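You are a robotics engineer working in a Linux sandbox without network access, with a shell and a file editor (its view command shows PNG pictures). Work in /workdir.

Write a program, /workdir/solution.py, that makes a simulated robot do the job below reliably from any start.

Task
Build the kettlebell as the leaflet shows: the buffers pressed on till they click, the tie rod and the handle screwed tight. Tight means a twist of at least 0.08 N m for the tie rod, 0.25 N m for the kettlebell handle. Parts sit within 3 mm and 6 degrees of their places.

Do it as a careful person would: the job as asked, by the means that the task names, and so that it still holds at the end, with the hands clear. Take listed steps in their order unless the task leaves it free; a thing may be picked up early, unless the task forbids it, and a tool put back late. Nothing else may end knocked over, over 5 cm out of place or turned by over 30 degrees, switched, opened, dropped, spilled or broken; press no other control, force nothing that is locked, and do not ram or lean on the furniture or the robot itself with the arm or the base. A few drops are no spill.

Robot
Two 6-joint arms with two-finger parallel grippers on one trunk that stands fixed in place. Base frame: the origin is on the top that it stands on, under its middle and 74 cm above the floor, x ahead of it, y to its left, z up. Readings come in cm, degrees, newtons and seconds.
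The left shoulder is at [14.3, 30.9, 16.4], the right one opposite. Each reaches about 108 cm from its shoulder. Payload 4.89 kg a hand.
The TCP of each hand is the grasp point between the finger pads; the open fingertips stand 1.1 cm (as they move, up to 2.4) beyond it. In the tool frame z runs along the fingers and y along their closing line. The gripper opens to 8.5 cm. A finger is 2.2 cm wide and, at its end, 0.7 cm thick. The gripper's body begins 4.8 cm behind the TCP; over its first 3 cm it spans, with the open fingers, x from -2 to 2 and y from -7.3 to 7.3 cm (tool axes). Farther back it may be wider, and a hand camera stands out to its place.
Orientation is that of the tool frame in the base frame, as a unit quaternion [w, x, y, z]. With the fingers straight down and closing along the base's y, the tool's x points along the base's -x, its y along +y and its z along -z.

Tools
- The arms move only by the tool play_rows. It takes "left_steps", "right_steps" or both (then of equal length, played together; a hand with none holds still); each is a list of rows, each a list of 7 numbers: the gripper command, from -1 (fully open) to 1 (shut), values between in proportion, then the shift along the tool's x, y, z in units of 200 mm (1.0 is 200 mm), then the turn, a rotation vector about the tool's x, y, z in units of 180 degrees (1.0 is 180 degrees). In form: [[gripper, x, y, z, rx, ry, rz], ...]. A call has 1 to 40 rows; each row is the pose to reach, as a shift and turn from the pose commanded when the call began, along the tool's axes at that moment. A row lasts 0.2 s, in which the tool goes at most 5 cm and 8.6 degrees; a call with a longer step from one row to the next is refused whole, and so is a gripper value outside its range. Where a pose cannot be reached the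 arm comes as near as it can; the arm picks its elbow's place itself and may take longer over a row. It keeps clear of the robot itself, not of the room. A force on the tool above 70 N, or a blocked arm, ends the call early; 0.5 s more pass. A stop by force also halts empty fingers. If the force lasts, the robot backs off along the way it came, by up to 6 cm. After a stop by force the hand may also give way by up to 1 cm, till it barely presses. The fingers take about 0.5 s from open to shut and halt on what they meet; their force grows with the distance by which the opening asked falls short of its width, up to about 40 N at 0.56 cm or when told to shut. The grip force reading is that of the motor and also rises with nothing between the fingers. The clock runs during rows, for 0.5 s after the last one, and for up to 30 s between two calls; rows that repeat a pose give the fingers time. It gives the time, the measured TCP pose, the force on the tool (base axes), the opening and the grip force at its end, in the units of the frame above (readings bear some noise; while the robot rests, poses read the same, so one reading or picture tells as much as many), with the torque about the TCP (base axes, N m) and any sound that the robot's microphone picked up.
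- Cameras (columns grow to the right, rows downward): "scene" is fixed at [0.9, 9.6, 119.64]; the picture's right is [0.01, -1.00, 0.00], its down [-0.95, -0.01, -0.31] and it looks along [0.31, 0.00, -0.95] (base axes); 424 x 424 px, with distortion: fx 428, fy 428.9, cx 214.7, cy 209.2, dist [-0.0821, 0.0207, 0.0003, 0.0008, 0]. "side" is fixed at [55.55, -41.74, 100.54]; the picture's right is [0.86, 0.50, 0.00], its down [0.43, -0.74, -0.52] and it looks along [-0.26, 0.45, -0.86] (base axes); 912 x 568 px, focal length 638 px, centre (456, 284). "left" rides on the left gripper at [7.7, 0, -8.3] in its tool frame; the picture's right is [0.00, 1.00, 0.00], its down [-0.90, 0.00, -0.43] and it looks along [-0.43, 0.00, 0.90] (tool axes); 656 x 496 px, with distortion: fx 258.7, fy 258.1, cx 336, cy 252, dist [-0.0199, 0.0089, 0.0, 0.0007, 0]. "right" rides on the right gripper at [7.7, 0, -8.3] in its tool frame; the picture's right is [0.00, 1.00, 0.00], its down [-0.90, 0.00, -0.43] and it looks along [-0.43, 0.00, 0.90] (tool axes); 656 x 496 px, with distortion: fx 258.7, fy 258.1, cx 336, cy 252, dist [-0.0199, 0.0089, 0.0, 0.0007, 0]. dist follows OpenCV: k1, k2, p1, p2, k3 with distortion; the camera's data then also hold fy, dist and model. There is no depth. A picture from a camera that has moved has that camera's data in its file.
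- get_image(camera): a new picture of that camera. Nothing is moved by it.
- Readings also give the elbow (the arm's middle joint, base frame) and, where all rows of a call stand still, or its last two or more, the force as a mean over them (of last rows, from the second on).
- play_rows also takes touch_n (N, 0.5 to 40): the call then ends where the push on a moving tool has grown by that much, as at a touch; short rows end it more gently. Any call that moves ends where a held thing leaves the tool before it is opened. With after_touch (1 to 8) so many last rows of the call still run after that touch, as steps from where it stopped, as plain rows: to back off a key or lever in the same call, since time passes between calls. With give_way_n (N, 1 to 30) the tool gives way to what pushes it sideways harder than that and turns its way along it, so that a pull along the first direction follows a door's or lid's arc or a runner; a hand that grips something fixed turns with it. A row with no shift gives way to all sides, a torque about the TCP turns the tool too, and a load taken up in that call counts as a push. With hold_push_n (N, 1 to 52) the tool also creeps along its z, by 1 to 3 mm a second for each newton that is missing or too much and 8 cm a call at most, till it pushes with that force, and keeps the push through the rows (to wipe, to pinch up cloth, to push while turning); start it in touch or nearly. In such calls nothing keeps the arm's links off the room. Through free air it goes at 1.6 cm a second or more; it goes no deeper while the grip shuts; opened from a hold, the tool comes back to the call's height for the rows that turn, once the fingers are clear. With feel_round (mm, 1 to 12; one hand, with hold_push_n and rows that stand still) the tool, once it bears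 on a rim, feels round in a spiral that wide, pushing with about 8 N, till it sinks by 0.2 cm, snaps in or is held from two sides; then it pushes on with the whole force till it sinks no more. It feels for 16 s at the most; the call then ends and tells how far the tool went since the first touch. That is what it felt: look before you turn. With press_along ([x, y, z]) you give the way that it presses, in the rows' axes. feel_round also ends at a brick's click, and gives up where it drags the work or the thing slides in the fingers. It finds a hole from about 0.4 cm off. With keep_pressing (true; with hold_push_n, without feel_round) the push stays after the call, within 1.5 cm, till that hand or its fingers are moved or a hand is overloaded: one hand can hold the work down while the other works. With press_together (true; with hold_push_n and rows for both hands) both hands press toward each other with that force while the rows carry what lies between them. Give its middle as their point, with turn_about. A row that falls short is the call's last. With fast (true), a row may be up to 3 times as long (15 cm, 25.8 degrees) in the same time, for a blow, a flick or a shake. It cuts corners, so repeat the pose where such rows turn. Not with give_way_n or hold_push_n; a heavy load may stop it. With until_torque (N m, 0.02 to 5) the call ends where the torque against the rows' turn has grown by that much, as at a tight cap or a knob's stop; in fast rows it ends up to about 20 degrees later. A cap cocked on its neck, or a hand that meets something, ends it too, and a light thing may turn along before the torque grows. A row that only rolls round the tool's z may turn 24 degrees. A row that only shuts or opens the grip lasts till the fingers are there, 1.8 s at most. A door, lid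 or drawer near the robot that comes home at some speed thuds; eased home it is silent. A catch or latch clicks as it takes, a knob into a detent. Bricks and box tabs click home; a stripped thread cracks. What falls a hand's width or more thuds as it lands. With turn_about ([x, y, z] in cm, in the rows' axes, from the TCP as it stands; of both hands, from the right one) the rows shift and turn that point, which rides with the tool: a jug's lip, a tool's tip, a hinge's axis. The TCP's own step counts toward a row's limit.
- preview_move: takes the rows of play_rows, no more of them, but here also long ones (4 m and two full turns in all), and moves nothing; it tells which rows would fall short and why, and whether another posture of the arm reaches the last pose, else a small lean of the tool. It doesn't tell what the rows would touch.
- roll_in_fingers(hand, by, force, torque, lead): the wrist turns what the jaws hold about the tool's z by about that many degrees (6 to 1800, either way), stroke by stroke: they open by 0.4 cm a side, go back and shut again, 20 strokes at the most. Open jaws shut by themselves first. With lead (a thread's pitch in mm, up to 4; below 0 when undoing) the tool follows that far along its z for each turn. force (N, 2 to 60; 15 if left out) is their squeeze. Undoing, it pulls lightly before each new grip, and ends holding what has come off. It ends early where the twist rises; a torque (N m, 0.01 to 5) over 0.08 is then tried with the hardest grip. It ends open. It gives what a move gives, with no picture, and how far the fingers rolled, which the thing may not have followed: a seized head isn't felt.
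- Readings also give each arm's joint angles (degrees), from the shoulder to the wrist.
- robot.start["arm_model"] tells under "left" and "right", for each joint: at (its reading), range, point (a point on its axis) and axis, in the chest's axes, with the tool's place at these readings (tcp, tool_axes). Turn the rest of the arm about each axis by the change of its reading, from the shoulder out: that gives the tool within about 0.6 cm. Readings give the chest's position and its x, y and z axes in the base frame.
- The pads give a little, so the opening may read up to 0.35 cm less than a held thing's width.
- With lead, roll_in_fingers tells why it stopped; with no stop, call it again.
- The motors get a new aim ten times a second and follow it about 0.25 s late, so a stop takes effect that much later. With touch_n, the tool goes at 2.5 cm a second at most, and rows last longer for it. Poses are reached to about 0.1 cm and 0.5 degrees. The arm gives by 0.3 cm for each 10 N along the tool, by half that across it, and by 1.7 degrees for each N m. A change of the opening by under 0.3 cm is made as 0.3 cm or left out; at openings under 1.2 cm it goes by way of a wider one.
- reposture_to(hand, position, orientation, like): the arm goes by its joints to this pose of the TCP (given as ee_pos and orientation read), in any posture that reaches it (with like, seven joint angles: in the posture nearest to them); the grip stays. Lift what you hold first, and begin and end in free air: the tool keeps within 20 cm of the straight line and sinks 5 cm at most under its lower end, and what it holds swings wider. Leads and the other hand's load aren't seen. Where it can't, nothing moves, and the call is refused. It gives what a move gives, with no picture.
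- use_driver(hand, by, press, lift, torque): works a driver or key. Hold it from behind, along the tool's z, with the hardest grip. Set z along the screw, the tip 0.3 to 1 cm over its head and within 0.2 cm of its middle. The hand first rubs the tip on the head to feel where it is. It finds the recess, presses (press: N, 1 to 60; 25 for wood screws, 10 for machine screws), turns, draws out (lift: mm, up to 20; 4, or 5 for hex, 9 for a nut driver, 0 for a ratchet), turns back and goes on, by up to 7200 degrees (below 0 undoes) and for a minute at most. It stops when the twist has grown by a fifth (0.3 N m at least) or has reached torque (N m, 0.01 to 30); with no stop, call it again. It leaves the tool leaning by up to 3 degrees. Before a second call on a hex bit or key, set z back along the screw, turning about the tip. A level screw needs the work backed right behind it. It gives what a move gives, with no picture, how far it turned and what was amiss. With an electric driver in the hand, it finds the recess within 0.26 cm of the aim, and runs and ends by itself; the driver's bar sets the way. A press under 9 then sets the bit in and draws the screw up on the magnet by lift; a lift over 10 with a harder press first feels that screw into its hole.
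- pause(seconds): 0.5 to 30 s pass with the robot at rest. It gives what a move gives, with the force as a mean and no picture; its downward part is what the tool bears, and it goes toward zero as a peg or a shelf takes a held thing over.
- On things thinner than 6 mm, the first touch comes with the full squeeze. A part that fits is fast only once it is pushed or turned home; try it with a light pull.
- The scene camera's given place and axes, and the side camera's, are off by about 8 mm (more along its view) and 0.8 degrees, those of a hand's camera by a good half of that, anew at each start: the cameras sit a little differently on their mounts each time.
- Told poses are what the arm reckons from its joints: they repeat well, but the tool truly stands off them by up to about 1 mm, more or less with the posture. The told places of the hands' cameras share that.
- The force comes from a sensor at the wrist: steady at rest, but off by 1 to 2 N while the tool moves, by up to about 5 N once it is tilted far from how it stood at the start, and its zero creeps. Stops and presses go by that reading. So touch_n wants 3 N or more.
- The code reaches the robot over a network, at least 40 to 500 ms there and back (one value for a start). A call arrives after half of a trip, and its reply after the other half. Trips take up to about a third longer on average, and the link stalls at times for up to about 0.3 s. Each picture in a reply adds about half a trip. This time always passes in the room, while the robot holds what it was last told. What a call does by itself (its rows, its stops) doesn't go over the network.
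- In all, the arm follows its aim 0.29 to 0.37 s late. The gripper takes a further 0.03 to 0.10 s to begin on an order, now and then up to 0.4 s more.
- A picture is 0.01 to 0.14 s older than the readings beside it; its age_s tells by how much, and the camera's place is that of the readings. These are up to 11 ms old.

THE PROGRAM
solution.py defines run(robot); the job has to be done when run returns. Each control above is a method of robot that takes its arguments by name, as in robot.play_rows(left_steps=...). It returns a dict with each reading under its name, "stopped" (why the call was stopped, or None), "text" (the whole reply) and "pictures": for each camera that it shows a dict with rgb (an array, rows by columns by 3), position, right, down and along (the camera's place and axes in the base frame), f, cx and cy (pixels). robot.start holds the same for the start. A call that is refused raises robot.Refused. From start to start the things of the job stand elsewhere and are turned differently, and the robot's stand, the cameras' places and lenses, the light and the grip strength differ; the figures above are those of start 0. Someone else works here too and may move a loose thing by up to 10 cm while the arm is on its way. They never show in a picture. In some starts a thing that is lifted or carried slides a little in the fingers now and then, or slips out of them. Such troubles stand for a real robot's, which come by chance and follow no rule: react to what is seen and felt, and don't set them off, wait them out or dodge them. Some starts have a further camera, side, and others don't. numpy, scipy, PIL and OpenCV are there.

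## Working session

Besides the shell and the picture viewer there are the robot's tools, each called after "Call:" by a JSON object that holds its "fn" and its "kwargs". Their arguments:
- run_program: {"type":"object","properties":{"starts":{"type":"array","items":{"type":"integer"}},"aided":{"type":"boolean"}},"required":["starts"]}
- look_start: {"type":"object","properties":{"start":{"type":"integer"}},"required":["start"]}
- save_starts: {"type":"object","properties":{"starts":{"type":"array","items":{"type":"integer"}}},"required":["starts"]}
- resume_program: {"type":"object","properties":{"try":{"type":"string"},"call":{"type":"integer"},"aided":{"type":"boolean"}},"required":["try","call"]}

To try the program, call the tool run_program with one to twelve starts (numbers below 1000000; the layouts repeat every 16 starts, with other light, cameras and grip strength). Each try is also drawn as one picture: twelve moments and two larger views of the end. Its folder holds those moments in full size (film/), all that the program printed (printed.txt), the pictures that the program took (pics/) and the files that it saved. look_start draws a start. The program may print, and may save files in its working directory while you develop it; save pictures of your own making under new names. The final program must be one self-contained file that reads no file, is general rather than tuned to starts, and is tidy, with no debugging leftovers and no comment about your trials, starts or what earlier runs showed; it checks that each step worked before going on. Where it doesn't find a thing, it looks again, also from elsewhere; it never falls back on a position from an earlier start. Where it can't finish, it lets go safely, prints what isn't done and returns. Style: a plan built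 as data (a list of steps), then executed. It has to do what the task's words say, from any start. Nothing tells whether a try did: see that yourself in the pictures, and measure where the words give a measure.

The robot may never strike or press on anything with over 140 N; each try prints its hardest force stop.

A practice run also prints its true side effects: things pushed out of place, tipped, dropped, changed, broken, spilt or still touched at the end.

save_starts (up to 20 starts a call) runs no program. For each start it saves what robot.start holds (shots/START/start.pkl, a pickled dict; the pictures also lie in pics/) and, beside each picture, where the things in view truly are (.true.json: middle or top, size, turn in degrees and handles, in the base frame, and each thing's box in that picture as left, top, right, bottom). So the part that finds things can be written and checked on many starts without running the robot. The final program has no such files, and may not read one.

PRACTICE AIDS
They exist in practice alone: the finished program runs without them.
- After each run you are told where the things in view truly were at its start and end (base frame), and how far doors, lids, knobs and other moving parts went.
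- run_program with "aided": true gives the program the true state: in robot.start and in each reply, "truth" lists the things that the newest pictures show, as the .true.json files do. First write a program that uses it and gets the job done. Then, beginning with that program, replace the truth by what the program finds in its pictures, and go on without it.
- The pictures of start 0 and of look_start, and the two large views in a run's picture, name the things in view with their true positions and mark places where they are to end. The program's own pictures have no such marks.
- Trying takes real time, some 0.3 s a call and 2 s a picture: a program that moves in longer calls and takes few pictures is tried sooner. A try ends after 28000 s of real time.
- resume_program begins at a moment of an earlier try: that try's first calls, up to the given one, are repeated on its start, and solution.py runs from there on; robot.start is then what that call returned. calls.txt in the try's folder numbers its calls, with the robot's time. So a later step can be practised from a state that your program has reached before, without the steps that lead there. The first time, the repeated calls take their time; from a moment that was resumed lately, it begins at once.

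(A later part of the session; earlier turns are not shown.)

```bash
cd /workdir && sed -n 310,585p src/p4.py
```

```text
        views = self.looks_at(point)
        if length((point - self.base.p)[:2]) < 10:
            self.find_base(views, low, high)
        self.loose = [thing for thing in self.loose if np.abs(thing.middle - point)[:2].max() > 13]
        self.scan(views, low, high)
        self.scan(views, low - 12, high + 12)
        if self.lost():
            self.scan_aloft(self.looks_at(self.base.p), self.base.p[:2] - 10, self.base.p[:2] + 10)
        if self.lost():
            self.survey()
            self.scan_aloft(views, low, high)

    def measure(self, view, thing, thorough):
        """Measures a loose part near where it was last seen; returns whether it is there."""
        turns = thing.kind is CARRIER or abs(thing.pose.R[2, 2]) < 0.7
        pose, sure = settle([view], thing.kind, thing.pose, (1, 1, 0, 0, 0, 8 * turns), thorough)
        if sure > 0.35:
            thing.pose = pose
        return sure > 0.35

    def refind(self, hand, grip):
        """Looks at a part from where the hand waits to take it; returns the picture."""
        thing, expected = grip.thing, grip.thing.middle
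        view = self.look(hand).behind(self.obstacles([thing]))
        if not self.measure(view, thing, thorough=True):
            self.phantoms.append(expected)
            self.misses.append(grip.tool)
            raise Setback(f"the {thing.kind.name} is not where it was", expected)
        self.check_ends([view], thing)
        if length(thing.middle - expected) > 0.8:
            raise Setback(f"the {thing.kind.name} has moved a little")
        return view

    def inspect(self, hand, grip, earlier):
        """Looks at a part between the open fingers."""
        thing = grip.thing
        view = self.look(hand).behind(self.obstacles([thing]))
        seen = self.measure(view, thing, thorough=False)
        if seen and thing.kind is WEIGHT and thing.pose.lean < 10 and grip.rank < 10:
            if top_is_smooth(view, thing.pose):
                thing.pose = thing.pose @ WEIGHT.flip
                raise Setback("the weight stands on its pin")
        self.check_ends([earlier, view], thing)

    def check_ends(self, views, thing):
        seen, thing.pose = thing.pose, right_way_round(views, thing.kind, thing.pose)
        if thing.pose is not seen:
            raise Setback(f"the {thing.kind.name} is the other way round")

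    def refind_base(self, view):
        turns = not self.count(SHELL)
        pose, sure = fit([view], self.assembly().outline, self.base, (0.3, 0.3, 0, 0, 0, 2 * turns))
        if sure < 0.35:
            raise Setback("the base is not where it was", self.base.p)
        self.base = pose

    def measure_grip(self, hand, views, offset=0 * Z):
        """Measures how a part sits in the fingers; it can slide between the pads and pivot there."""
        thing, pads = self.held[hand], Pose(1.5 * Z)
        views = [view.bare() if thing.kind is ROD else view for view in views]  # it lies between the knuckles
        spin = 2 * (thing.kind in (CARRIER, HANDLE))
        near = (0.15, 0.05, 0.15, 0.5, 1.5, spin), (4, 3, 2, 1.5)
        far = (0.6, 0.05, 0.6, 0.5, 6, spin), (20, 14, 9, 6, 4, 3, 2, 1.5)

        def measured(slide, freedom, handicap):
            def grip(x):
                return nudged(pads.raised(slide), x) @ pads.inverse() @ thing.pose

            def trace(view, x):
                return view.trace(thing.kind.outline, view.tools[hand].shifted(offset) @ grip(x))

            x, counts = adjust(views, trace, *freedom)
            return support(counts) - handicap, grip(x)

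        sure, pose = max((measured(0, near, 0), measured(0, far, 0.1), measured(0.8, far, 0.1),
                          *(measured(slide, near, 0.05) for slide in (0.4, 0.8, 1.2))),
                         key=lambda each: each[0])
        middle = self.arms.pose(hand) @ pose @ thing.kind.middle
        if sure < 0.28 or thing.kind is BUFFER and not views[0].shows(red, middle):
            raise Setback(f"the {thing.kind.name} is not seen at the fingertips")
        self.hold(hand, Thing(thing.kind, pose))

    # ------------------------------------------------------------ taking and putting down

    def ways_to_take(self, things, snug, ignore=()):
        """The ways to grip one of these parts, in groups from the straightest on."""
        def way(hand, grip):
            if not any(np.less(grip.tool.gap(miss), (1.5, 25)).all() for miss in self.misses):
                return self.mover.way(hand, approach(grip.tool), grip.opening(snug), [grip.thing, *ignore],
                                      purpose=grip, snug=snug)

        grips = sorted((grip for thing in things for grip in grips_on(thing)), key=lambda grip: grip.rank)
        for _, group in itertools.groupby(grips, key=lambda grip: grip.rank):
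            yield itertools.starmap(way, itertools.product(HANDS, group))

    def in_the_way(self, things):
        """The loose parts without which one of these could be taken."""
        for thing in things:
            others = [other for other in self.loose if other is not thing and other.kind is not ROD]
            for other in sorted(others, key=lambda other: ball_gaps(other.balls[None], thing.balls)[0])[:3]:
                if any(map(any, self.ways_to_take([thing], True, [other]))):
                    yield other

    def pick(self, things):
        """Takes one of these parts; returns the hand, or None where none can be got at."""
        for snug in (False, True):
            for ways in map(best_of, self.ways_to_take(things, snug)):
                way = self.mover.enter(ways)
                if way:
                    self.take(way.hand, way.purpose, snug)
                    return way.hand
                self.misses += [way.purpose.tool for way in ways]
        return None

    def take(self, hand, grip, snug):
        arms, thing = self.arms, grip.thing
        arms.jaws(hand, grip.opening(snug))
        view = self.refind(hand, grip)
        above, *_, at = approach(grip.tool)
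        arms.move(hand, above)
        if arms.line(hand, at, step=2, touch_n=5):
            self.misses.append(at)
            arms.line(hand, above)
            raise Setback(f"the fingers met something at the {thing.kind.name}", thing.middle)
        self.inspect(hand, grip, view)
        arms.jaws(hand, 0)
        if abs(arms.opening(hand) - grip.width) > 0.55:
            self.misses.append(at)
            arms.jaws(hand, grip.opening(snug))
            arms.line(hand, above, step=2.5)
            raise Setback(f"the fingers missed the {thing.kind.name}", thing.middle)
        pose, held_at = arms.pose(hand).inverse() @ thing.pose, grip.pose.p * Z
        self.loose.remove(thing)
        self.hold(hand, Thing(thing.kind, pose.shifted((grip.pose.inverse() @ held_at - pose @ held_at) * Y)))
        arms.move(hand, above, step=2.5)

    def ways_to_shove(self, thing):
        """The ways for shut fingers to push a part on the table to where it has more room."""
        others, balls = self.obstacles([thing]), thing.balls
        for ahead in heading(np.arange(0, 360, 15)):
            room = ball_gaps(np.array([balls + [*far * ahead, 0] for far in (0, 2, 4, 6)]), others)
            if room.min() < min(room[0], 0) - 0.3 or length((thing.middle + 6 * ahead - self.base.p)[:2]) < 9:
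                continue
            behind = np.max((thing.middle - balls[:, :3]) @ ahead + balls[:, 3]) + 1.3
            place = (thing.middle - behind * ahead) * [1, 1, 0] + 0.3 * Z
            for yaw, tilt, far in itertools.product(range(0, 360, 30), range(-45, 46, 15), (3.5, 6.5)):
                start = pinch(0, bearing(ahead) + yaw, tilt).shifted(place)
                end = start.shifted(far * ahead)
                poses = [*approach(start), start.toward(end, 0.5), *approach(end)[::-1]]
                for hand in HANDS:
                    yield self.mover.way(hand, poses, 0.1, [thing], purpose=thing, snug=True,
                                         cost=abs(tilt) / 30 - far - min(room[-1], 3))

    def shove(self, things):
        """Pushes one of these hemmed-in parts out into the open, if that can be done."""
        way = next(filter(None, (self.mover.enter(self.ways_to_shove(thing)) for thing in things)), None)
        if way:
            arms, hand = self.arms, way.hand
            arms.jaws(hand, 0)
            if not arms.line(hand, way.poses[3], step=2, touch_n=5):
                arms.line(hand, way.poses[5], step=0.5, touch_n=15, free=False)
            arms.move(hand, approach(arms.aim[hand])[0], step=2.5)
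            arms.jaws(hand, FULL_OPENING)
            self.look_round(way.purpose.middle)
        return way

    def free_spots(self, kind, near, wanted):
        """Places on the table with room for a part; the best are roomy, near, in the middle
        of the table and away from the wanted parts."""
        spots = table_grid((14, -54), (48, 52), 4).reshape(-1, 3)
        size = {WEIGHT: 4.5, ROD: 8}.get(kind, kind.radius)
        room = ball_gaps(np.c_[spots + 3 * Z, np.full(len(spots), size)][:, None], self.obstacles())
        cost = length((spots - near)[:, :2]) / 15 - room.clip(max=5) + (24 - spots[:, 0]).clip(0)
        for place in (*self.phantoms, *(thing.middle for thing in wanted)):
            cost += (12 + size - length(spots - place)).clip(0)
        return spots[room > 0][np.argsort(cost[room > 0])][:20:2]

    def awkwardness(self, thing):
        """Up to 2 for a part that could not be taken straight where it is."""
        groups = itertools.islice(self.ways_to_take([thing], False), 2)
        return next((k for k, ways in enumerate(groups) if any(map(self.mover.can_clear, filter(None, ways)))), 2)

    def ways_to_put(self, hand, rest, opening, wanted):
        """The ways to bring the held part to this rest on the table, or the tie rod into its block."""
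        kind, grip = self.held[hand].kind, self.held[hand].pose.inverse()
        level = 0 if abs(grip.R[2, 1]) > 0.7 else -bearing(grip.R[:, 1])
        to_block = kind is ROD and rest.lean < 10
        spots = [self.block.p] if to_block else self.free_spots(kind, self.arms.pose(hand).p, wanted)
        centred = rest.shifted(-(rest @ kind.middle) * [1, 1, 0])
        for spot, yaw, roll in itertools.product(spots, range(0, 360, 30), (0, 180)):
            part = upright(spot, yaw) @ centred @ upright(0 * Z, level + roll)
            tool = part @ grip
            drop = max(0, 0.2 - tool.p[2] - lowest_corner(tool.R, self.arms.opening(hand)))
            tool = tool.raised(drop)
            way = self.mover.way(hand, [tool.raised(CARRY_HEIGHT), tool, *approach(tool)[::-1]], opening,
                                 [ROD] if to_block else [], purpose=Thing(kind, part))
            if way and drop < 0.8:
                yield replace(way, merit=way.merit - 5 * self.awkwardness(way.purpose))

    def put_down(self, hand, wanted=()):
        """Sets the held part down, upright if that can be done."""
        arms, kind = self.arms, self.held[hand].kind
        opening = min(arms.opening(hand) + MANNERS[kind].play, FULL_OPENING)
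        ways = (self.mover.enter(self.ways_to_put(hand, rest, opening, wanted)) for rest, _ in kind.rests)
        way = next(filter(None, ways), None)
        if way is None:
            raise Setback(f"there is no place to put the {kind.name} down")
        tool = way.poses[1]
        if arms.line(hand, tool.raised(6 if kind is ROD else 2), step=2, touch_n=8):
            self.phantoms.append(way.purpose.middle)
            raise Setback(f"there is no room for the {kind.name}", way.purpose.middle)
        arms.line(hand, tool.raised(-0.15), step=0.3, touch_n=4, free=False)
        arms.jaws(hand, opening)
        self.unhold(hand)
        self.loose.append(way.purpose)
        arms.move(hand, way.poses[-1], step=2.5)

    def fetch(self, kind):
        """Returns a hand that holds such a part. What has to be taken askew, or is in the way,
        is first set down at a better place."""
        for _ in range(8):
            for hand, held in list(self.held.items()):
                if held.kind is kind and ready(held):
                    return hand
                self.put_down(hand, [thing for thing in self.loose if thing.kind is kind is not held.kind])
            things = [thing for thing in self.loose if thing.kind is kind]
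            things = list(filter(self.over_base, things)) or things
            if not things:
                raise Setback(f"no {kind.name} is in sight", self.base.p)
            if not (self.pick(things) or self.pick(list(self.in_the_way(things))) or self.shove(things)):
                self.misses.clear()
                raise Setback(f"the {kind.name} is out of reach", things[0].middle)
        raise Setback(f"the {kind.name} cannot be taken from above")

    # ------------------------------------------------------------ building in

    def bring(self, kind, foot, yaws, mark=None):
        """Fetches a part and holds it over its seat, with the fingers at one of these yaws on the
        base. A mark is the outline round the seat that the part has to meet. Returns hand and seat."""
        manner, hand = MANNERS[kind], self.fetch(kind)
        grip = self.held[hand].pose.inverse()
        spin = 0 if kind is CARRIER else bearing(grip.R[:, 1])

        def way_in(yaw):
            tool = self.base @ upright(foot, yaw - spin) @ grip
            above = tool.raised(manner.hover)
            poses = [above.shifted(manner.aside * np.cross(tool.R[:, 1], Z)), above, tool]
            return self.mover.way(hand, poses, manner.width + manner.release, [BASE], purpose=yaw - spin)

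        way = self.mover.enter(map(way_in, yaws))
        if way is None:
            raise Stuck(f"the seat of the {kind.name} is out of reach")
        view = self.look(hand)
        self.refind_base(self.on_assembly(view))
        base = self.base
        if mark:
            pose, sure = fit([self.on_assembly(view)], mark, base, (0.1, 0.1, 0, 0, 0, 0), (3, 2, 1.5))
            base = pose if sure > 0.3 and pose.gap(base)[0] < 0.3 else base
        self.measure_grip(hand, [view])
        seat = base @ upright(foot, way.purpose)
        self.arms.move(hand, self.tool_for(hand, seat.raised(manner.hover)))
        return hand, seat

    def feel_round(self, hand, force):
        down = (-Z @ self.arms.aim[hand].R).tolist()
        self.arms.play(hand, [self.arms.aim[hand]] * 2, hold_push_n=force, feel_round=4, press_along=down)

    def lower(self, hand, seat, force, tolerance):
        """Lowers the held part till it rests on its seat, feeling round where it catches."""
        arms, kind = self.arms, self.held[hand].kind
        entry = seat.raised(MANNERS[kind].entry + 0.6)
        arms.move(hand, self.tool_for(hand, entry), step=2, touch_n=8)
        for _ in range(3):
            self.measure_grip(hand, [self.look(hand)])
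            arms.move(hand, self.tool_for(hand, entry))
            touched = arms.line(hand, self.tool_for(hand, seat.raised(-0.8)), step=0.4, touch_n=force, free=False)
```

```bash
cd /workdir && cat src/p3.py
```

```text
# ---------------------------------------------------------------- driving the arms

ROW_SHIFT, ROW_TURN, ROWS_PER_CALL = 4.5, 8.0, 20
POSE_NOISE = np.diag([0.04] * 3 + [math.radians(0.22)] * 3) ** 2


class Arms:
    """Plays poses as rows. Rows count from the commanded pose, which no reading tells,
    so a Kalman filter keeps track of it (the aim)."""

    def __init__(self, robot):
        self.robot, self.reading = robot, robot.start
        self.aim, self.doubt, self.clicks = {}, {}, 0
        self.grip = {hand: 1 - 2 * min(self.opening(hand) / FULL_OPENING, 1) for hand in HANDS}
        for hand in HANDS:
            self.reset_aim(hand)

    def pose(self, hand):
        w, *xyz = self.reading[hand + "_orientation"]
        return Pose(self.reading[hand + "_ee_pos"], Rotation.from_quat([*xyz, w]).as_matrix())

    def joints(self, hand):
        return np.delete(self.reading[hand + "_joint angles"], 2)

    def opening(self, hand):
        return self.reading[hand + "_width"]

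    def force(self, hand):
        return np.array(self.reading[hand + "_force"])

    def torque(self, hand):
        return np.array(self.reading[hand + "_torque"])

    def reset_aim(self, hand):
        self.aim[hand], self.doubt[hand] = self.pose(hand), 2 * POSE_NOISE

    def advance_aim(self, hand, target, free):
        carry = np.eye(6)
        carry[:3, 3:] = np.cross(np.eye(3), target.p - self.aim[hand].p).T
        doubt = carry @ self.doubt[hand] @ carry.T + 0.02 * POSE_NOISE
        if free:
            seen = self.pose(hand)
            miss = np.r_[seen.p - target.p, np.radians(turn_vector(seen.R @ target.R.T))]
            gain = doubt @ np.linalg.inv(doubt + POSE_NOISE)
            fix, doubt = gain @ miss, doubt - gain @ doubt
            target = Pose(target.p + fix[:3], turn(np.degrees(fix[3:])) @ target.R)
        self.aim[hand], self.doubt[hand] = target, doubt

    def rows(self, hand, poses):
        steps = (self.aim[hand].inverse() @ pose for pose in poses)
        return {hand + "_steps": [[self.grip[hand], *np.r_[step.p / 20, turn_vector(step.R) / 180].tolist()]
                                  for step in steps]}

    def reaches(self, hand, poses):
        return not poses or "fall short" not in self.robot.preview_move(**self.rows(hand, poses))["text"]

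    def play(self, hand, poses, free=True, **options):
        """One call; `free` says that the tool touches nothing. Returns why it stopped, or None."""
        self.reading = self.robot.play_rows(**self.rows(hand, poses), **options)
        start, stopped = self.aim[hand], self.reading["stopped"]
        self.clicks += bool(re.search(r"heard.*(snap|click)", self.reading["text"]))
        if stopped and "left the tool" in stopped:
            self.reset_aim(hand)
            raise Setback("the part slipped out of the fingers")
        distance, angle = self.pose(hand).gap(poses[-1])
        if stopped and "row's line" in stopped:
            way = poses[-1].p - start.p
            share = (self.pose(hand).p - start.p) @ way / max(way @ way, 1e-6)
            self.advance_aim(hand, start.toward(poses[-1], share), free=False)
        elif stopped or "hold_push_n" in options or "give_way_n" in options:
            self.reset_aim(hand)
        elif free and (distance > 0.8 or angle > 2.5):
            self.reset_aim(hand)
            raise NoWay("the arm fell short")
        else:
            self.advance_aim(hand, poses[-1], free)
        return stopped

    def follow(self, hand, poses, **options):
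        calls = math.ceil(len(poses) / ROWS_PER_CALL)
        for k in range(calls):
            stopped = self.play(hand, poses[k * len(poses) // calls:(k + 1) * len(poses) // calls],
                                **options)
            if stopped:
                return stopped
        return None

    def line(self, hand, target, step=ROW_SHIFT, **options):
        distance, angle = self.aim[hand].gap(target)
        count = max(1, math.ceil(max(distance / step, angle / ROW_TURN)))
        poses = [self.aim[hand].toward(target, k / count) for k in range(1, count + 1)]
        return self.follow(hand, poses + [target], **options)

    def move(self, hand, target, step=ROW_SHIFT, **options):
        """A line that has to be played to its end."""
        if self.line(hand, target, step, **options):
            raise Setback("the hand met something", self.pose(hand).p)

    def rise(self, hand, by):
        self.move(hand, self.aim[hand].raised(by), step=2.5)

    def jaws(self, hand, opening):
        """Opens the fingers to this width; 0 grips."""
        self.grip[hand] = 1 - 2 * opening / FULL_OPENING
        self.play(hand, [self.aim[hand]] * 2, free=False)

    def roll(self, hand, **options):
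        """Rolls what is between the fingers; returns how far, and whether it has come tight."""
        self.reading = self.robot.roll_in_fingers(hand=hand, **options)
        self.reset_aim(hand)
        return abs(self.reading.get("fingers rolled", 0)), "rose to the torque" in self.reading["text"]


def joint_line(a, b, step=4):
    return np.linspace(a, b, max(2, math.ceil(np.abs(b - a).max() / step) + 1))


def refuges():
    """Postures in which an idle arm can wait, with its hand high."""
    shapes = ((-35, 115, 80), (-15, 95, 80), (5, 75, 80), (25, 55, 80), (0, 50, 50), (10, 25, 125))
    return np.array([[q1, q2, q3, q4, 90, 0] for q1 in range(-75, 91, 15) for q2, q3, q4 in shapes], float)


@dataclass
class Way:
    """Tool poses that are free to go through, how good that way is, and what it is for."""
    hand: str
    poses: list
    merit: float
    purpose: object


def best_of(ways):
    return sorted(filter(None, ways), key=lambda way: -way.merit)[:40]


class Mover:
    """Finds and plays free paths, and has the other arm make way."""
    ARM_GAP, LEAST_BERTH, ROOM_GAP, THING_GAP, CLOSE_GAP, HIGH_FLOOR = 1.5, 2.5, 1.0, 2.0, 0.4, 18.0

    def __init__(self, arms, obstacles):
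        self.arms, self.obstacles = arms, obstacles
        self.room, self.floor = Room(), self.HIGH_FLOOR
        self.load = {hand: NO_BALLS for hand in HANDS}
        self.refuges = refuges()
        self.fixed = {hand: np.vstack([MAST, self.balls(OTHER[hand], np.zeros(6))[0, :COLUMN]])
                      for hand in HANDS}

    def balls(self, hand, q, opening=None):
        """An arm as it is now, or empty with this opening."""
        load = self.load[hand] if opening is None else NO_BALLS
        return arm_balls(hand, q, np.vstack([PALM, finger_balls(opening or self.arms.opening(hand)), load]))

    def standing(self, hand):
        return self.balls(hand, self.arms.joints(hand))[0]

    def slack(self, hand, q, opening=None, ignore=()):
        """For each posture, the spare room toward the robot, the room's bounds, the things and the
        floor of travel. Given an opening, it is that of a hand at work close to things."""
        balls = self.balls(hand, q, opening)
        moving = balls[:, COLUMN:]
        own = balls[:, WRIST + 2:, None] - balls[:, None, :FOREARM_END - 5] * [1, 1, 1, -1]
        robot = np.minimum((length(own[..., :3]) - own[..., 3]).min(axis=(1, 2)),
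                           ball_gaps(moving, self.fixed[hand]))
        things = ball_gaps(moving, self.obstacles(ignore)) - (self.CLOSE_GAP if opening else self.THING_GAP)
        height = (balls[..., 2] - balls[..., 3])[:, FOREARM_END:].min(axis=1)
        return np.c_[robot - self.ARM_GAP, self.room.gaps(moving) - self.ROOM_GAP, things,
                     20 * height if opening else height - self.floor]

    def way(self, hand, poses, opening=None, ignore=(), cost=0, purpose=None, snug=False):
        """The way through these poses, the better the roomier and nearer it is; None unless free.
        A snug way may all but graze the things."""
        postures = [joints_for(hand, pose) for pose in poses]
        if any(q is None for q in postures) or np.abs(np.diff(postures, axis=0)).max(initial=0) > 120:
            return None
        slack = self.slack(hand, np.array(postures), opening, ignore).min(axis=0)
        slack[-2] += snug * (self.CLOSE_GAP - 0.1)
        trip = np.abs(postures[0] - self.arms.joints(hand))
        merit = slack.clip(max=2.5).sum() - trip.max() / 150 - trip[1] / 100 - cost
        return Way(hand, poses, merit, purpose) if slack.min() >= 0 else None

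    def paths(self, hand, a, b):
        """Joint paths from a to b: straight, then over raised or drawn-in postures."""
        ends = tool_poses(hand, np.array([a, b]))
        yield joint_line(a, b)
        for rise in (3, 7, 12, 18, 26):
            top = max(end.p[2] for end in ends) + rise - 3
            vias = [joints_for(hand, end.raised(max(0, top - end.p[2]))) for end in ends]
            if all(via is not None for via in vias):
                middle = (vias[0] + vias[1]) / 2
                for bow in (0, 15, -15, 30, -30):
                    stops = [a, vias[0], middle + bow * np.array([0, 1, -1, 0, 0, 0]), vias[1], b]
                    yield np.vstack([joint_line(p, q)[:-1] for p, q in zip(stops, stops[1:])
                                     if np.abs(p - q).max() > 0.01] + [b])
        for via in self.refuges[np.argsort(np.abs(self.refuges - (a + b) / 2)[:, :3].sum(axis=1))]:
            via = np.r_[via[:5], (a[5] + b[5]) / 2]
            yield np.vstack([joint_line(a, via)[:-1], joint_line(via, b)])

    def route(self, hand, goal, avoid=None):
        """A free joint path to the goal, or None. No part of it is tighter than its ends."""
        start = self.arms.joints(hand)
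        ends = self.slack(hand, np.array([start, goal]))
        least = ends.min(axis=0).clip(max=0) - 0.3
        least[-2] = max(least[-2], -self.THING_GAP - 0.3)
        if ends[1, :-2].min() < -0.5:
            return None
        if avoid is not None and ball_gaps(self.balls(hand, goal), avoid)[0] < self.ARM_GAP:
            return None
        for path in self.paths(hand, start, goal):
            if np.any((path < JOINT_RANGE[0] - 3) | (path > JOINT_RANGE[1] + 3)):
                continue
            if np.all(self.slack(hand, path) >= least):
                gaps = [9] if avoid is None else ball_gaps(self.balls(hand, path), avoid)
                if min(gaps) >= min(self.ARM_GAP, gaps[0] - 0.3):
                    return path
        return None

    def hiding_places(self, hand, postures, berth=6):
        """The postures of the other arm that keep out of these, by a berth if they can; nearest first."""
        other = OTHER[hand]
        here = self.arms.joints(other)
        swept = self.balls(hand, postures).reshape(-1, 4)
        swept = swept[swept[:, 3] > 0.8]
        places = self.refuges[self.slack(other, self.refuges).min(axis=1) > 1]
        places[:, 5] = here[5]
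        places = np.vstack([here, places[np.argsort(np.abs(places - here)[:, :4].sum(axis=1))]])
        balls = self.balls(other, places)
        gaps = ball_gaps(balls[:, COLUMN:], swept)
        return places[gaps >= np.clip(gaps.max() - 0.3, self.LEAST_BERTH, berth)]

    def can_clear(self, way):
        return len(self.hiding_places(way.hand, [joints_for(way.hand, pose) for pose in way.poses])) > 0

    def make_way(self, hand, postures, berth=6):
        other = OTHER[hand]
        for place in self.hiding_places(hand, postures, berth)[:6]:
            if np.allclose(place, self.arms.joints(other)):
                return
            path = self.route(other, place, avoid=self.standing(hand))
            if path is not None:
                return self.drive(other, path)
        raise NoWay("the other arm cannot make way")

    def drive(self, hand, path):
        fine = np.vstack([joint_line(p, q, 0.4)[1:] for p, q in zip(path, path[1:])])
        poses = tool_poses(hand, fine)
        rows, last = [], self.arms.aim[hand]
        for pose, after in zip(poses, poses[1:]):
            distance, angle = last.gap(after)
            if distance > ROW_SHIFT or angle > ROW_TURN:
                rows.append(last := pose)
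        if self.arms.follow(hand, rows + [poses[-1]] * 2):
            raise Setback("the arm met something", self.arms.pose(hand).p)

    def travel(self, hand, target, then=(), past=False):
        """Takes the tool to a pose. The other arm makes way, for the poses in `then` too,
        unless it is to be passed where it stands."""
        postures = [joints_for(hand, pose) for pose in (target, *then)]
        avoid = self.standing(OTHER[hand]) if past else None
        path = None if any(q is None for q in postures) else self.route(hand, postures[0], avoid)
        if path is None:
            raise NoWay("there is no free way")
        if not past:
            self.make_way(hand, np.vstack([path[min(3, len(path) - 1)::2], *postures]))
        try:
            self.drive(hand, path)
        except NoWay:
            if not past:
                self.make_way(hand, self.arms.joints(hand), berth=20)
            raise

    def enter(self, ways, past=False):
        """Travels to the start of the best way that can be got to, and returns that way or None."""
        for way in best_of(ways):
            try:
                self.travel(way.hand, way.poses[0], way.poses[1:], past)
                if self.arms.reaches(way.hand, way.poses[1:]):
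                    return way
            except NoWay:
                continue
        return None
```

```bash
cd /workdir && ls runs | tail -12; cat dev/hook.py; grep -n "pop" runs/026_start17/calls.txt runs/026_start17/log.txt | head
```

```text
025_start28
025_start29
025_start30
025_start31
026_start17
026_start18
026_start21
026_start22
026_start23
026_start24
026_start25
026_start30


# ---- DEV HOOK
import pickle, traceback, time, os
np.set_printoptions(precision=2, suppress=True, linewidth=220)
_LOG = open("log.txt", "w", buffering=1)
_S = {"n": 0, "v": 0, "job": None, "depth": 0}
def _log(*a): print("  " * _S["depth"], *a, file=_LOG, sep="")
def _f(x):
    if isinstance(x, Pose): return f"<{x.p} yaw {x.yaw:.1f} lean {x.lean:.1f}>"
    if isinstance(x, Thing): return f"{x.kind.name}{_f(x.pose)}"
    if isinstance(x, Kind): return x.name
    if isinstance(x, Grip): return f"{_f(x.thing)} rank {x.rank}"
    if isinstance(x, View): return x.name
    if isinstance(x, (list, tuple)): return "[" + ", ".join(map(_f, x[:6])) + "]"
    if isinstance(x, float): return f"{x:.2f}"
    if isinstance(x, Way): return f"way {x.hand} {_f(x.poses[0])} m{x.merit:.1f}"
    if callable(x): return "f"
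    if isinstance(x, np.ndarray) and x.size > 14: return "arr"
    return str(x).replace("\n", "")
class _Robot:
    def __init__(s, r): s.r, s.start, s.Refused = r, r.start, r.Refused
    def __getattr__(s, name):
        def call(**k):
            _S["n"] += 1
            r = getattr(s.r, name)(**k)
            if name == "get_image":
                _S["pic"] = r["pictures"][k["camera"]]; _S["truth"] = r.get("truth"); return r
            if name == "preview_move":
                if "fall short" in r["text"]: _log(f"#{_S['n']} PREVIEW ", r["text"][:200])
                return r
            h = k.get("hand") or ("left" if "left_steps" in k else "right")
            w, *xyz = r[h + "_orientation"]; P = Pose(r[h + "_ee_pos"], Rotation.from_quat([*xyz, w]).as_matrix())
            o = {a: b for a, b in k.items() if not a.endswith(("_steps", "along"))}
            heard = [l for l in r["text"].splitlines() if l.startswith("heard")]
            _log(f"#{_S['n']} t{r['t']:.0f} {h[0].upper()} {len(k.get(h + '_steps', []))}r {o or ''} {P.p} y{wrap(P.yaw - 180):.1f} l{180 - P.lean:.1f} w{r[h + '_width']} F{np.array(r[h + '_force']).round(1)} T{np.array(r[h + '_torque'])} {(r['stopped'] or '')[:70]} {heard or ''}")
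            if name != "play_rows" or "feel_round" in k: _log("   TEXT ", " | ".join(l for l in r["text"].splitlines() if not l.startswith(("left_", "right_", "chest", "t:")))[:400])
            return r
        return call
_settle = settle
def settle(views, kind, guess, *a):
    q = _S.get("quiet"); _S["quiet"] = True; r = _settle(views, kind, guess, *a); _S["quiet"] = q
    if not q: _log(f"settle {(r[0].p - guess.p)} {r[1]:.2f}")
    return r
def _wrap(owner, name, after=None):
    f = getattr(owner, name) if owner else globals()[name]
    def g(*a, **k):
        _log(f"> {name} " + " ".join(map(_f, a[1 if owner else 2:])))
        _S["depth"] += 1; t = time.process_time()
        try:
            r = f(*a, **k)
            extra = after(*a) if after else ""
            if r is not None or extra or time.process_time() - t > 3: _log(f"= {_f(r) if r is not None else ''} {extra} ({time.process_time() - t:.1f}s)")
            return r
        except Exception as e:
            _log(f"! {type(e).__name__} {e}"); raise
        finally: _S["depth"] -= 1
    if owner: setattr(owner, name, g)
    else: globals()[name] = g
_look = Job.look
def _plain(job):
    P = lambda p: None if p is None else (p.p, p.R)
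    return dict(base=P(job.base), block=P(job.block), room=(job.mover.room.corner, job.mover.room.doubt), floor=job.mover.floor,
                loose=[(t.kind.name, P(t.pose)) for t in job.loose], built=[(t.kind.name, P(t.pose)) for t in job.built],
                held={h: (t.kind.name, P(t.pose)) for h, t in job.held.items()}, mounts={h: P(m) for h, m in job.mounts.items()})
def _look2(self, hand):
    v = _look(self, hand); _S["v"] += 1; v.name = f"v{_S['v']}"
    _log(f"#{_S['n']} LOOK {v.name} {hand}")
    read = {k: x for k, x in self.arms.reading.items() if k != "pictures"}
    pickle.dump(dict(pic=_S["pic"], hand=hand, read=read, state=_plain(self), truth=_S["truth"], call=_S["n"]), open(v.name + ".pkl", "wb"))
    return v
Job.look = _look2
_adjust = adjust
def adjust(views, trace, spread, spans):
    x, c = _adjust(views, trace, spread, spans)
    if not _S.get("quiet"): _log(f"adjust x{x} sup {support(c):.2f} n{c.sum(0)}")
    return x, c
_search = search
def search(views, kind, *a, **k):
    _S["quiet"] = True; r = _search(views, kind, *a, **k); _S["quiet"] = False
    _log(f"search {kind.name} ", " ".join(f"{p.p[:2].round(1)}{s:.2f}" for p, s in r if s > 0.2)); return r
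_aloft = search_aloft
def search_aloft(views, kind, *a, **k):
    _S["quiet"] = True; r = _aloft(views, kind, *a, **k); _S["quiet"] = False
    _log(f"aloft {kind.name} ", " ".join(f"{(p @ kind.middle).round(1)}l{p.lean:.0f}:{s:.2f}" for p, s in r if s > 0.25)); return r
for _n, _a in dict(scan_aloft=lambda j, *a: "missing " + _f(j.lost()), survey=None, gauge=lambda j, *a: _f(j.base), scan=lambda j, *a: "missing " + _f([k for k in MANNERS if j.missing(k)]), look_round=None,
                   refind=lambda j, v, g, *a: _f(g.thing), inspect=None, refind_base=lambda j, *a: _f(j.base), measure_grip=lambda j, h, *a: _f(j.held[h]),
                   take=None, shove=None, put_down=None, bring=None, lower=lambda j, h, s, *a: f"height {j.height(h, s):.2f}", let_go=None, press=None, hand_over=None,
                   watch=None, recover=None, withdraw=None, looks_at=None, **globals().get("_MORE", {})).items():
    if hasattr(Job, _n): _wrap(Job, _n, _a)
_travel = Mover.travel
def _travel2(self, hand, target, then=(), past=False):
    try: _travel(self, hand, target, then, past)
    except NoWay as e:
        _log(f"NoWay {hand} {_f(target)} {e}"); raise
Mover.travel = _travel2
_attempt = Job.attempt
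def _attempt2(self, action, *a):
    _log(f"===== {action.__name__} {a if len(str(a)) < 9 else ''} call {_S['n']}")
    pickle.dump((_plain(self), self.arms.grip), open(f"state{_S['n']}.pkl", "wb"))
    return _attempt(self, action, *a)
Job.attempt = _attempt2
_run = run
def run(robot):
    t = time.process_time()
    try: _run(_Robot(robot))
    except Exception:
        _log(traceback.format_exc()); print("CRASH", traceback.format_exc()[-700:])
    print(f"calls {_S['n']} cpu {time.process_time() - t:.0f}")
runs/026_start17/log.txt:1258:  #581 t1492 L 2r  [36.94  8.13 12.06] y15.4 l3.5 w2.36 F[ 0.1 -0.8 -1.6] T[ 0.09 -0.08 -0.05]  ['heard: pop']
runs/026_start17/log.txt:1377:  #628 t1595 R 2r  [35.1   1.2  11.83] y-44.3 l0.5 w2.32 F[-0.5 -1.1  2.1] T[0.04 0.06 0.01]  ['heard: pop']
```

```bash
cd /workdir && sed -n 1180,1275p runs/026_start17/log.txt | cut -c1-200
```

```text
  #550 t1448 L 2r  [40.76  7.06 17.57] y135.2 l3.6 w2.04 F[-1.1 -0.3 -0.1] T[ 0.03 -0.14 -0.03]  
  = [left, <[40.84  7.07  9.3 ] yaw 90.2 lean 0.0>]  (0.7s)
> lower left <[40.84  7.07  9.3 ] yaw 90.2 lean 0.0> 4 0.42
  #551 t1451 L 4r {'touch_n': 8} [40.82  7.07 13.4 ] y135.2 l3.6 w2.28 F[-0.6 -0.3  0.1] T[ 0.04 -0.08 -0.02]  
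  #552 LOOK v167 left
  > measure_grip left [v167]
    adjust x[ 0.09 -0.01 -0.14  0.02 -0.18  0.  ] sup 0.67 n[19 18]
    adjust x[ 0.13 -0.01 -0.2   0.01  0.01  0.  ] sup 0.69 n[18 18]
    adjust x[ 0.12 -0.01 -0.98  0.01 -0.71  0.  ] sup 0.67 n[19 18]
    adjust x[-0.12 -0.01 -0.19  0.01 -0.08  0.  ] sup 0.39 n[20 11]
    adjust x[ 0.02 -0.03  0.02  0.04  0.1   0.  ] sup 0.25 n[24  8]
    adjust x[-0.07  0.02 -0.   -0.02 -0.01  0.  ] sup 0.31 n[24 10]
    =  buffer<[-0.03 -0.01  2.62] yaw -134.9 lean 176.5> (0.1s)
  #553 t1452 L 2r  [40.78  7.14 13.2 ] y135.2 l3.6 w2.32 F[-0.4 -0.7 -0.3] T[ 0.09 -0.04 -0.02]  
  #554 t1454 L 7r {'touch_n': 4} [40.77  7.13 12.07] y135.2 l3.6 w2.32 F[-0.5 -0.6  1.4] T[ 0.07 -0.06 -0.03] stopped in row 6 (left hand): the force on the tool changed by as much 
  =  height 0.16 (0.1s)
> press left 28
  #555 t1456 L 4r  [40.78  7.13 11.98] y135.2 l3.6 w2.32 F[-3.   0.8 16.3] T[ 0.12  0.09 -0.03]  
  #556 t1457 L 3r  [40.78  7.1  11.86] y135.2 l3.7 w2.32 F[-4.8 -0.8 19.1] T[ 0.08 -0.06 -0.04]  ['heard: snap']
  #557 t1458 L 2r  [40.73  7.16 11.88] y135.3 l3.6 w2.32 F[ 0.  -1.  -5.1] T[ 0.04 -0.04 -0.04]  
> let_go left [4.1 0.  9.3]
  #558 t1460 L 2r  [40.73  7.15 11.87] y135.2 l3.4 w3.4 F[-0.6 -0.5 -0.1] T[ 0.06 -0.07 -0.03]  
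#559 t1461 L 4r  [40.73  7.16 19.08] y135.3 l3.6 w3.4 F[-0.4 -0.4 -1.1] T[ 0.05 -0.07 -0.05]  
===== press_buffer (1,) call 559
> bring buffer [2.05 3.55 9.3 ] [60, 240] f
  #560 t1464 L 7r  [18.83  8.08 13.63] y105.1 l0.1 w3.4 F[-0.1 -0.8 -0.6] T[ 0.1   0.   -0.04]  
  > take left buffer<[18.85  8.07  0.  ] yaw 0.0 lean 0.0> rank 0 False
    #562 t1465 L 2r  [18.84  8.08 13.63] y105.1 l0.1 w4.52 F[-0.1 -0.8 -0.5] T[ 0.11  0.01 -0.03]  
    > refind left buffer<[18.85  8.07  0.  ] yaw 0.0 lean 0.0> rank 0
      #563 LOOK v168 left
      settle [0.02 0.01 0.  ] 0.81
      adjust x[0. 0. 0. 0. 0. 0.] sup 0.00 n[18  0]
      adjust x[0. 0. 0. 0. 0. 0.] sup 0.00 n[0 0]
      = v168 buffer<[18.87  8.08  0.  ] yaw 0.0 lean 0.0> (0.0s)
    #564 t1466 L 2r  [18.84  8.08 13.63] y105.1 l0.1 w4.52 F[-0.2 -1.  -0.4] T[ 0.14 -0.01 -0.04]  
    #565 t1472 L 7r {'touch_n': 5} [18.86  8.07  2.69] y105.1 l0.1 w4.52 F[-0.7 -0.3 -0.5] T[ 0.03 -0.09 -0.04]  
    > inspect left buffer<[18.87  8.08  0.  ] yaw 0.0 lean 0.0> rank 0 v168
      #566 LOOK v169 left
      settle [ 0.01 -0.01  0.  ] 0.81
      adjust x[0. 0. 0. 0. 0. 0.] sup 0.00 n[36  0]
      adjust x[0. 0. 0. 0. 0. 0.] sup 0.00 n[0 0]
    #567 t1473 L 2r  [18.86  8.07  2.7 ] y105.1 l0.1 w2.12 F[-0.4 -0.5  0.1] T[ 0.09 -0.04 -0.03]  
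    #568 t1475 L 6r  [18.86  8.07 13.71] y105.1 l0.1 w2.12 F[-0.4 -0.1 -0.5] T[ 0.01 -0.03 -0.06]  
  #569 t1479 L 13r  [36.83  7.96 17.48] y15.4 l0.2 w2.12 F[-1.3 -0.8 -0.7] T[ 0.1  -0.17 -0.04]  
  #571 LOOK v170 left
  > refind_base v170
    adjust x[ 0.01 -0.02  0.    0.    0.    0.12] sup 0.81 n[335 278]
    =  <[37.91  4.07  0.  ] yaw 45.4 lean 0.0> (0.0s)
  adjust x[-0.02  0.06  0.    0.    0.    0.  ] sup 0.73 n[37 33]
  > measure_grip left [v170]
    adjust x[-0.03  0.02  0.05 -0.04 -0.04  0.  ] sup 0.42 n[18 11]
    adjust x[-0.11  0.01  0.21 -0.01 -3.32  0.  ] sup 0.60 n[17 15]
    adjust x[-0.13  0.01 -0.53 -0.01 -4.33  0.  ] sup 0.58 n[18 15]
    adjust x[-0.18  0.   -0.11 -0.   -0.49  0.  ] sup 0.48 n[19 13]
    adjust x[-0.05 -0.   -0.02  0.01  0.01  0.  ] sup 0.13 n[23  4]
    adjust x[ 0.09 -0.01  0.02  0.02  0.14  0.  ] sup 0.12 n[25  4]
    =  buffer<[-0.18  0.01  2.91] yaw -74.9 lean 176.6> (0.1s)
  #572 t1480 L 2r  [36.82  8.09 17.74] y15.4 l3.5 w2.12 F[-0.8 -0.5 -0.7] T[ 0.06 -0.09 -0.04]  
  = [left, <[36.8   8.08  9.3 ] yaw -89.7 lean 0.0>]  (0.7s)
> lower left <[36.8   8.08  9.3 ] yaw -89.7 lean 0.0> 4 0.42
  #573 t1483 L 4r {'touch_n': 8} [36.83  8.1  13.48] y15.4 l3.6 w2.36 F[-0.4 -0.7 -0.2] T[ 0.09 -0.04 -0.03]  
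  #574 LOOK v171 left
  > measure_grip left [v171]
    adjust x[ 0.12  0.   -0.18 -0.01 -0.08  0.  ] sup 0.66 n[21 19]
    adjust x[ 0.18 -0.   -0.28 -0.01  0.66  0.  ] sup 0.69 n[21 20]
    adjust x[ 0.17 -0.   -1.05 -0.01  0.23  0.  ] sup 0.69 n[21 20]
    adjust x[-0.15 -0.02 -0.04  0.04  0.07  0.  ] sup 0.48 n[23 15]
    adjust x[ 0.07 -0.   -0.    0.    0.11  0.  ] sup 0.21 n[25  7]
    adjust x[ 0.14  0.05  0.07 -0.08  0.24  0.  ] sup 0.26 n[30 10]
    =  buffer<[-0.05  0.01  2.73] yaw -74.9 lean 176.5> (0.1s)
  #575 t1484 L 2r  [36.91  8.11 13.29] y15.4 l3.6 w2.4 F[-0.8 -0.4 -0.5] T[ 0.05 -0.09 -0.04]  
  #576 t1486 L 7r {'touch_n': 4} [36.94  8.09 12.14] y15.4 l3.5 w2.4 F[-0.3 -1.2  0.9] T[ 0.13 -0.01 -0.04] stopped in row 6 (left hand): the force on the tool changed by as much 
  =  height 0.11 (0.1s)
> press left 28
  #577 t1487 L 4r  [36.96  8.07 12.09] y15.4 l3.4 w2.4 F[-4.   0.9 17.3] T[ 0.15 -0.05 -0.04]  
  #578 t1489 L 3r  [36.96  8.06 12.06] y15.4 l3.5 w2.4 F[-5.2  1.1 22.6] T[ 0.19 -0.04 -0.04]  
  #579 t1490 L 3r  [37.    8.1  11.72] y15.4 l3.5 w2.36 F[-3.9 -0.2 23.1] T[ 0.13  0.   -0.04]  
  #580 t1491 L 2r  [37.03  8.06 11.68] y15.5 l2.9 w2.36 F[-4.3  3.5 30.8] T[ 0.49 -0.12 -0.05]  ['heard: snap']
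  #581 t1492 L 2r  [36.94  8.13 12.06] y15.4 l3.5 w2.36 F[ 0.1 -0.8 -1.6] T[ 0.09 -0.08 -0.05]  ['heard: pop']
> let_go left [2.05 3.55 9.3 ]
  #582 t1494 L 2r  [36.92  8.1  12.12] y15.4 l3.5 w3.44 F[-0.7 -0.8 -0.9] T[ 0.11 -0.06 -0.06]  
#583 t1495 L 4r  [36.9   8.12 19.14] y15.4 l3.5 w3.44 F[-1.2 -0.6 -1. ] T[ 0.08 -0.14 -0.05]  
===== press_buffer (2,) call 583
> bring buffer [-2.05  3.55  9.3 ] [120, 300] f
  #584 t1499 L 12r  [24.93  4.15 59.95] y-0.5 l0.1 w3.44 F[-0.2 -0.6 -0.9] T[ 0.11 -0.01 -0.03]  
  #585 t1503 R 16r  [ 9.98 17.84 13.66] y-0.0 l0.4 w5.48 F[ 0.4 -0.8 -0.5] T[0.14 0.04 0.02]  
  > take right buffer<[10.21 18.14  0.  ] yaw 0.0 lean 0.0> rank 0 False
    #587 t1504 R 2r  [ 9.95 17.82 13.66] y-0.0 l0.4 w4.48 F[ 0.5 -0.5 -0.4] T[0.1  0.04 0.01]  
    > refind right buffer<[10.21 18.14  0.  ] yaw 0.0 lean 0.0> rank 0
      #588 LOOK v172 right
      settle [ 0.01 -0.05  0.  ] 0.81
      adjust x[-0.01 -0.    0.    0.    0.    0.  ] sup 0.04 n[18  1]
      adjust x[0. 0. 0. 0. 0. 0.] sup 0.00 n[0 0]
      = v172 buffer<[10.22 18.09  0.  ] yaw 0.0 lean 0.0> (0.1s)
    #589 t1505 R 2r  [10.07 17.99 13.64] y-0.0 l0.4 w4.48 F[ 0.1 -0.5 -0.6] T[0.08 0.   0.02]  
    #590 t1511 R 7r {'touch_n': 5} [10.11 17.98  2.66] y-0.0 l0.4 w4.48 F[ 0.2 -0.4 -0.5] T[0.07 0.02 0.03]  
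```

```bash
cd /workdir && sed -n 1345,1410p runs/026_start17/log.txt | cut -c1-200; grep -l "heard: pop" runs/*/log.txt; grep -c "heard: pop" runs/*/log.txt | grep -v ":0"
```

```text
    =  <[37.93  4.    0.  ] yaw 45.5 lean 0.0> (0.0s)
  adjust x[-0.01 -0.01  0.    0.    0.    0.  ] sup 0.71 n[37 32]
  > measure_grip right [v178]
    adjust x[-0.01  0.01  0.02 -0.01 -0.06  0.  ] sup 0.54 n[16 13]
    adjust x[-0.01  0.01  0.05 -0.01 -1.38  0.  ] sup 0.54 n[16 13]
    adjust x[-0.07 -0.01 -0.64  0.01 -2.51  0.  ] sup 0.54 n[16 13]
    adjust x[-0.06  0.02  0.   -0.02 -0.03  0.  ] sup 0.25 n[16  6]
    adjust x[ 0.05 -0.02  0.01  0.03  0.12  0.  ] sup 0.30 n[19  8]
    adjust x[ 0.12  0.01  0.1  -0.02  0.15  0.  ] sup 0.31 n[21  9]
    =  buffer<[-0.12  0.02  2.65] yaw 74.9 lean 179.6> (0.1s)
  #619 t1567 R 2r  [34.93  1.2  17.41] y-44.7 l0.4 w2.04 F[ 0.3 -0.4 -0.4] T[0.08 0.04 0.01]  
  = [right, <[35.05  1.06  9.3 ] yaw 60.7 lean 0.0>]  (0.5s)
> lower right <[35.05  1.06  9.3 ] yaw 60.7 lean 0.0> 4 0.42
  #620 t1570 R 4r {'touch_n': 8} [34.97  1.16 13.25] y-44.7 l0.4 w2.32 F[ 0.  -0.4 -0.3] T[ 0.08 -0.02  0.02]  
  #621 LOOK v179 right
  > measure_grip right [v179]
    adjust x[ 0.04 -0.05 -0.08  0.07 -0.23  0.  ] sup 0.68 n[17 17]
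    adjust x[ 0.07 -0.05 -0.11  0.07 -1.16  0.  ] sup 0.68 n[17 17]
    adjust x[ 0.06 -0.05 -0.88  0.07 -1.93  0.  ] sup 0.68 n[17 17]
    adjust x[-0.11 -0.03 -0.25  0.03 -0.54  0.  ] sup 0.62 n[18 16]
    adjust x[ 0.03  0.02  0.09 -0.02  0.09  0.  ] sup 0.27 n[22  8]
    adjust x[-0.07 -0.02 -0.01  0.01 -0.01  0.  ] sup 0.16 n[23  5]
    =  buffer<[-0.08 -0.03  2.57] yaw 74.9 lean 179.5> (0.1s)
  #622 t1571 R 2r  [34.98  1.16 13.17] y-44.7 l0.4 w2.32 F[ 0.1 -0.4 -0.3] T[0.08 0.   0.02]  
  #623 t1572 R 7r {'touch_n': 4} [35.06  1.18 12.36] y-44.4 l0.6 w2.32 F[-0.4  0.1 -1.5] T[0.09 0.03 0.01] stopped in row 5 (right hand): the force on the tool changed by as muc 
  #624 t1590 R 2r {'hold_push_n': 8, 'feel_round': 4} [35.08  1.19 12.02] y-43.2 l0.5 w2.32 F[-1.9 -2.   7.5] T[ 0.02  0.07 -0.01]  
     TEXT right joints allow a turn about the tool's z of: [90.0, -260.0] | the right tool went since the first touch: [0.0, 0.0, 0.0]
  =  height 0.15 (0.2s)
> press right 28
  #625 t1591 R 4r  [35.13  1.22 11.99] y-44.3 l0.3 w2.32 F[-3.9 -4.5 24.5] T[-0.05  0.11 -0.01]  
  #626 t1593 R 3r  [35.07  1.21 11.75] y-44.3 l0.3 w2.32 F[-4.2 -5.1 24.8] T[-0.07  0.07  0.01]  
  #627 t1594 R 3r  [35.1   1.22 11.74] y-44.3 l0.4 w2.32 F[-5.9 -6.  32.3] T[-0.22  0.2   0.  ]  ['heard: snap']
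  #628 t1595 R 2r  [35.1   1.2  11.83] y-44.3 l0.5 w2.32 F[-0.5 -1.1  2.1] T[0.04 0.06 0.01]  ['heard: pop']
> let_go right [-4.1  0.   9.3]
  #629 t1597 R 2r  [35.14  1.17 11.7 ] y-44.3 l0.5 w3.4 F[ 0.5 -0.3 -0.5] T[0.06 0.06 0.01]  
#630 t1598 R 4r  [35.09  1.18 18.79] y-44.3 l0.5 w3.4 F[ 0.4 -0.3 -0.8] T[0.06 0.04 0.  ]  
===== press_buffer (4,) call 630
> bring buffer [-2.05 -3.55  9.3 ] [240, 420] f
  #631 t1601 R 11r  [52.61  0.24 60.32] y-56.4 l31.6 w3.4 F[ 0.7 -0.3  0.5] T[0.02 0.08 0.03]  
  #632 t1604 R 11r  [ 45.95  -3.36 100.3 ] y-60.2 l90.0 w3.4 F[2.6 1.7 2.2] T[-0.22  0.24 -0.06]  
  #633 t1608 L 16r  [ 22.56 -31.84  13.65] y-75.0 l0.2 w3.44 F[ 0.  -1.1 -0.6] T[ 0.16  0.02 -0.05]  
  > take left buffer<[ 22.62 -31.81   0.  ] yaw 0.0 lean 0.0> rank 0 False
    #635 t1610 L 2r  [ 22.57 -31.84  13.65] y-75.0 l0.2 w4.56 F[-0.3 -0.6 -0.8] T[ 0.1  -0.02 -0.05]  
    > refind left buffer<[ 22.62 -31.81   0.  ] yaw 0.0 lean 0.0> rank 0
      #636 LOOK v180 left
      settle [ 0.04 -0.02  0.  ] 0.81
      adjust x[0. 0. 0. 0. 0. 0.] sup 0.00 n[17  0]
      adjust x[0. 0. 0. 0. 0. 0.] sup 0.00 n[0 0]
      = v180 buffer<[ 22.66 -31.82   0.  ] yaw 0.0 lean 0.0> (0.0s)
    #637 t1611 L 2r  [ 22.66 -31.86  13.64] y-75.0 l0.2 w4.56 F[-0.6 -1.3 -0.6] T[ 0.2  -0.06 -0.04]  
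    #638 t1616 L 7r {'touch_n': 5} [ 22.63 -31.87   2.66] y-75.0 l0.2 w4.56 F[-0.3 -1.4 -0.6] T[ 0.2  -0.04 -0.04]  
    > inspect left buffer<[ 22.66 -31.82   0.  ] yaw 0.0 lean 0.0> rank 0 v180
      #639 LOOK v181 left
      settle [0.04 0.01 0.  ] 0.81
      adjust x[0. 0. 0. 0. 0. 0.] sup 0.00 n[35  0]
      adjust x[0. 0. 0. 0. 0. 0.] sup 0.00 n[0 0]
    #640 t1618 L 2r  [ 22.63 -31.88   2.67] y-75.0 l0.2 w2.12 F[-0.6 -0.8  0.3] T[ 0.1  -0.07 -0.04]  
    #641 t1620 L 6r  [ 22.66 -31.81  13.71] y-75.0 l0.0 w2.12 F[-0.3 -0.2 -1.5] T[ 0.04 -0.02 -0.05]  
  #642 t1623 L 13r  [39.14  0.04 17.5 ] y15.4 l0.1 w2.12 F[-0.4 -1.3 -0.7] T[ 0.18 -0.03 -0.06]  
  #644 LOOK v182 left
  > refind_base v182
    adjust x[0.04 0.09 0.   0.   0.   0.19] sup 0.82 n[269 228]
    =  <[37.97  4.08  0.  ] yaw 45.7 lean 0.0> (0.0s)
  adjust x[ 0.01 -0.01  0.    0.    0.    0.  ] sup 0.71 n[37 32]
  > measure_grip left [v182]
    adjust x[-0.03  0.    0.04 -0.01 -0.1   0.  ] sup 0.52 n[17 13]
runs/026_start17/log.txt
runs/026_start18/log.txt
runs/026_start17/log.txt:2
runs/026_start18/log.txt:1
```

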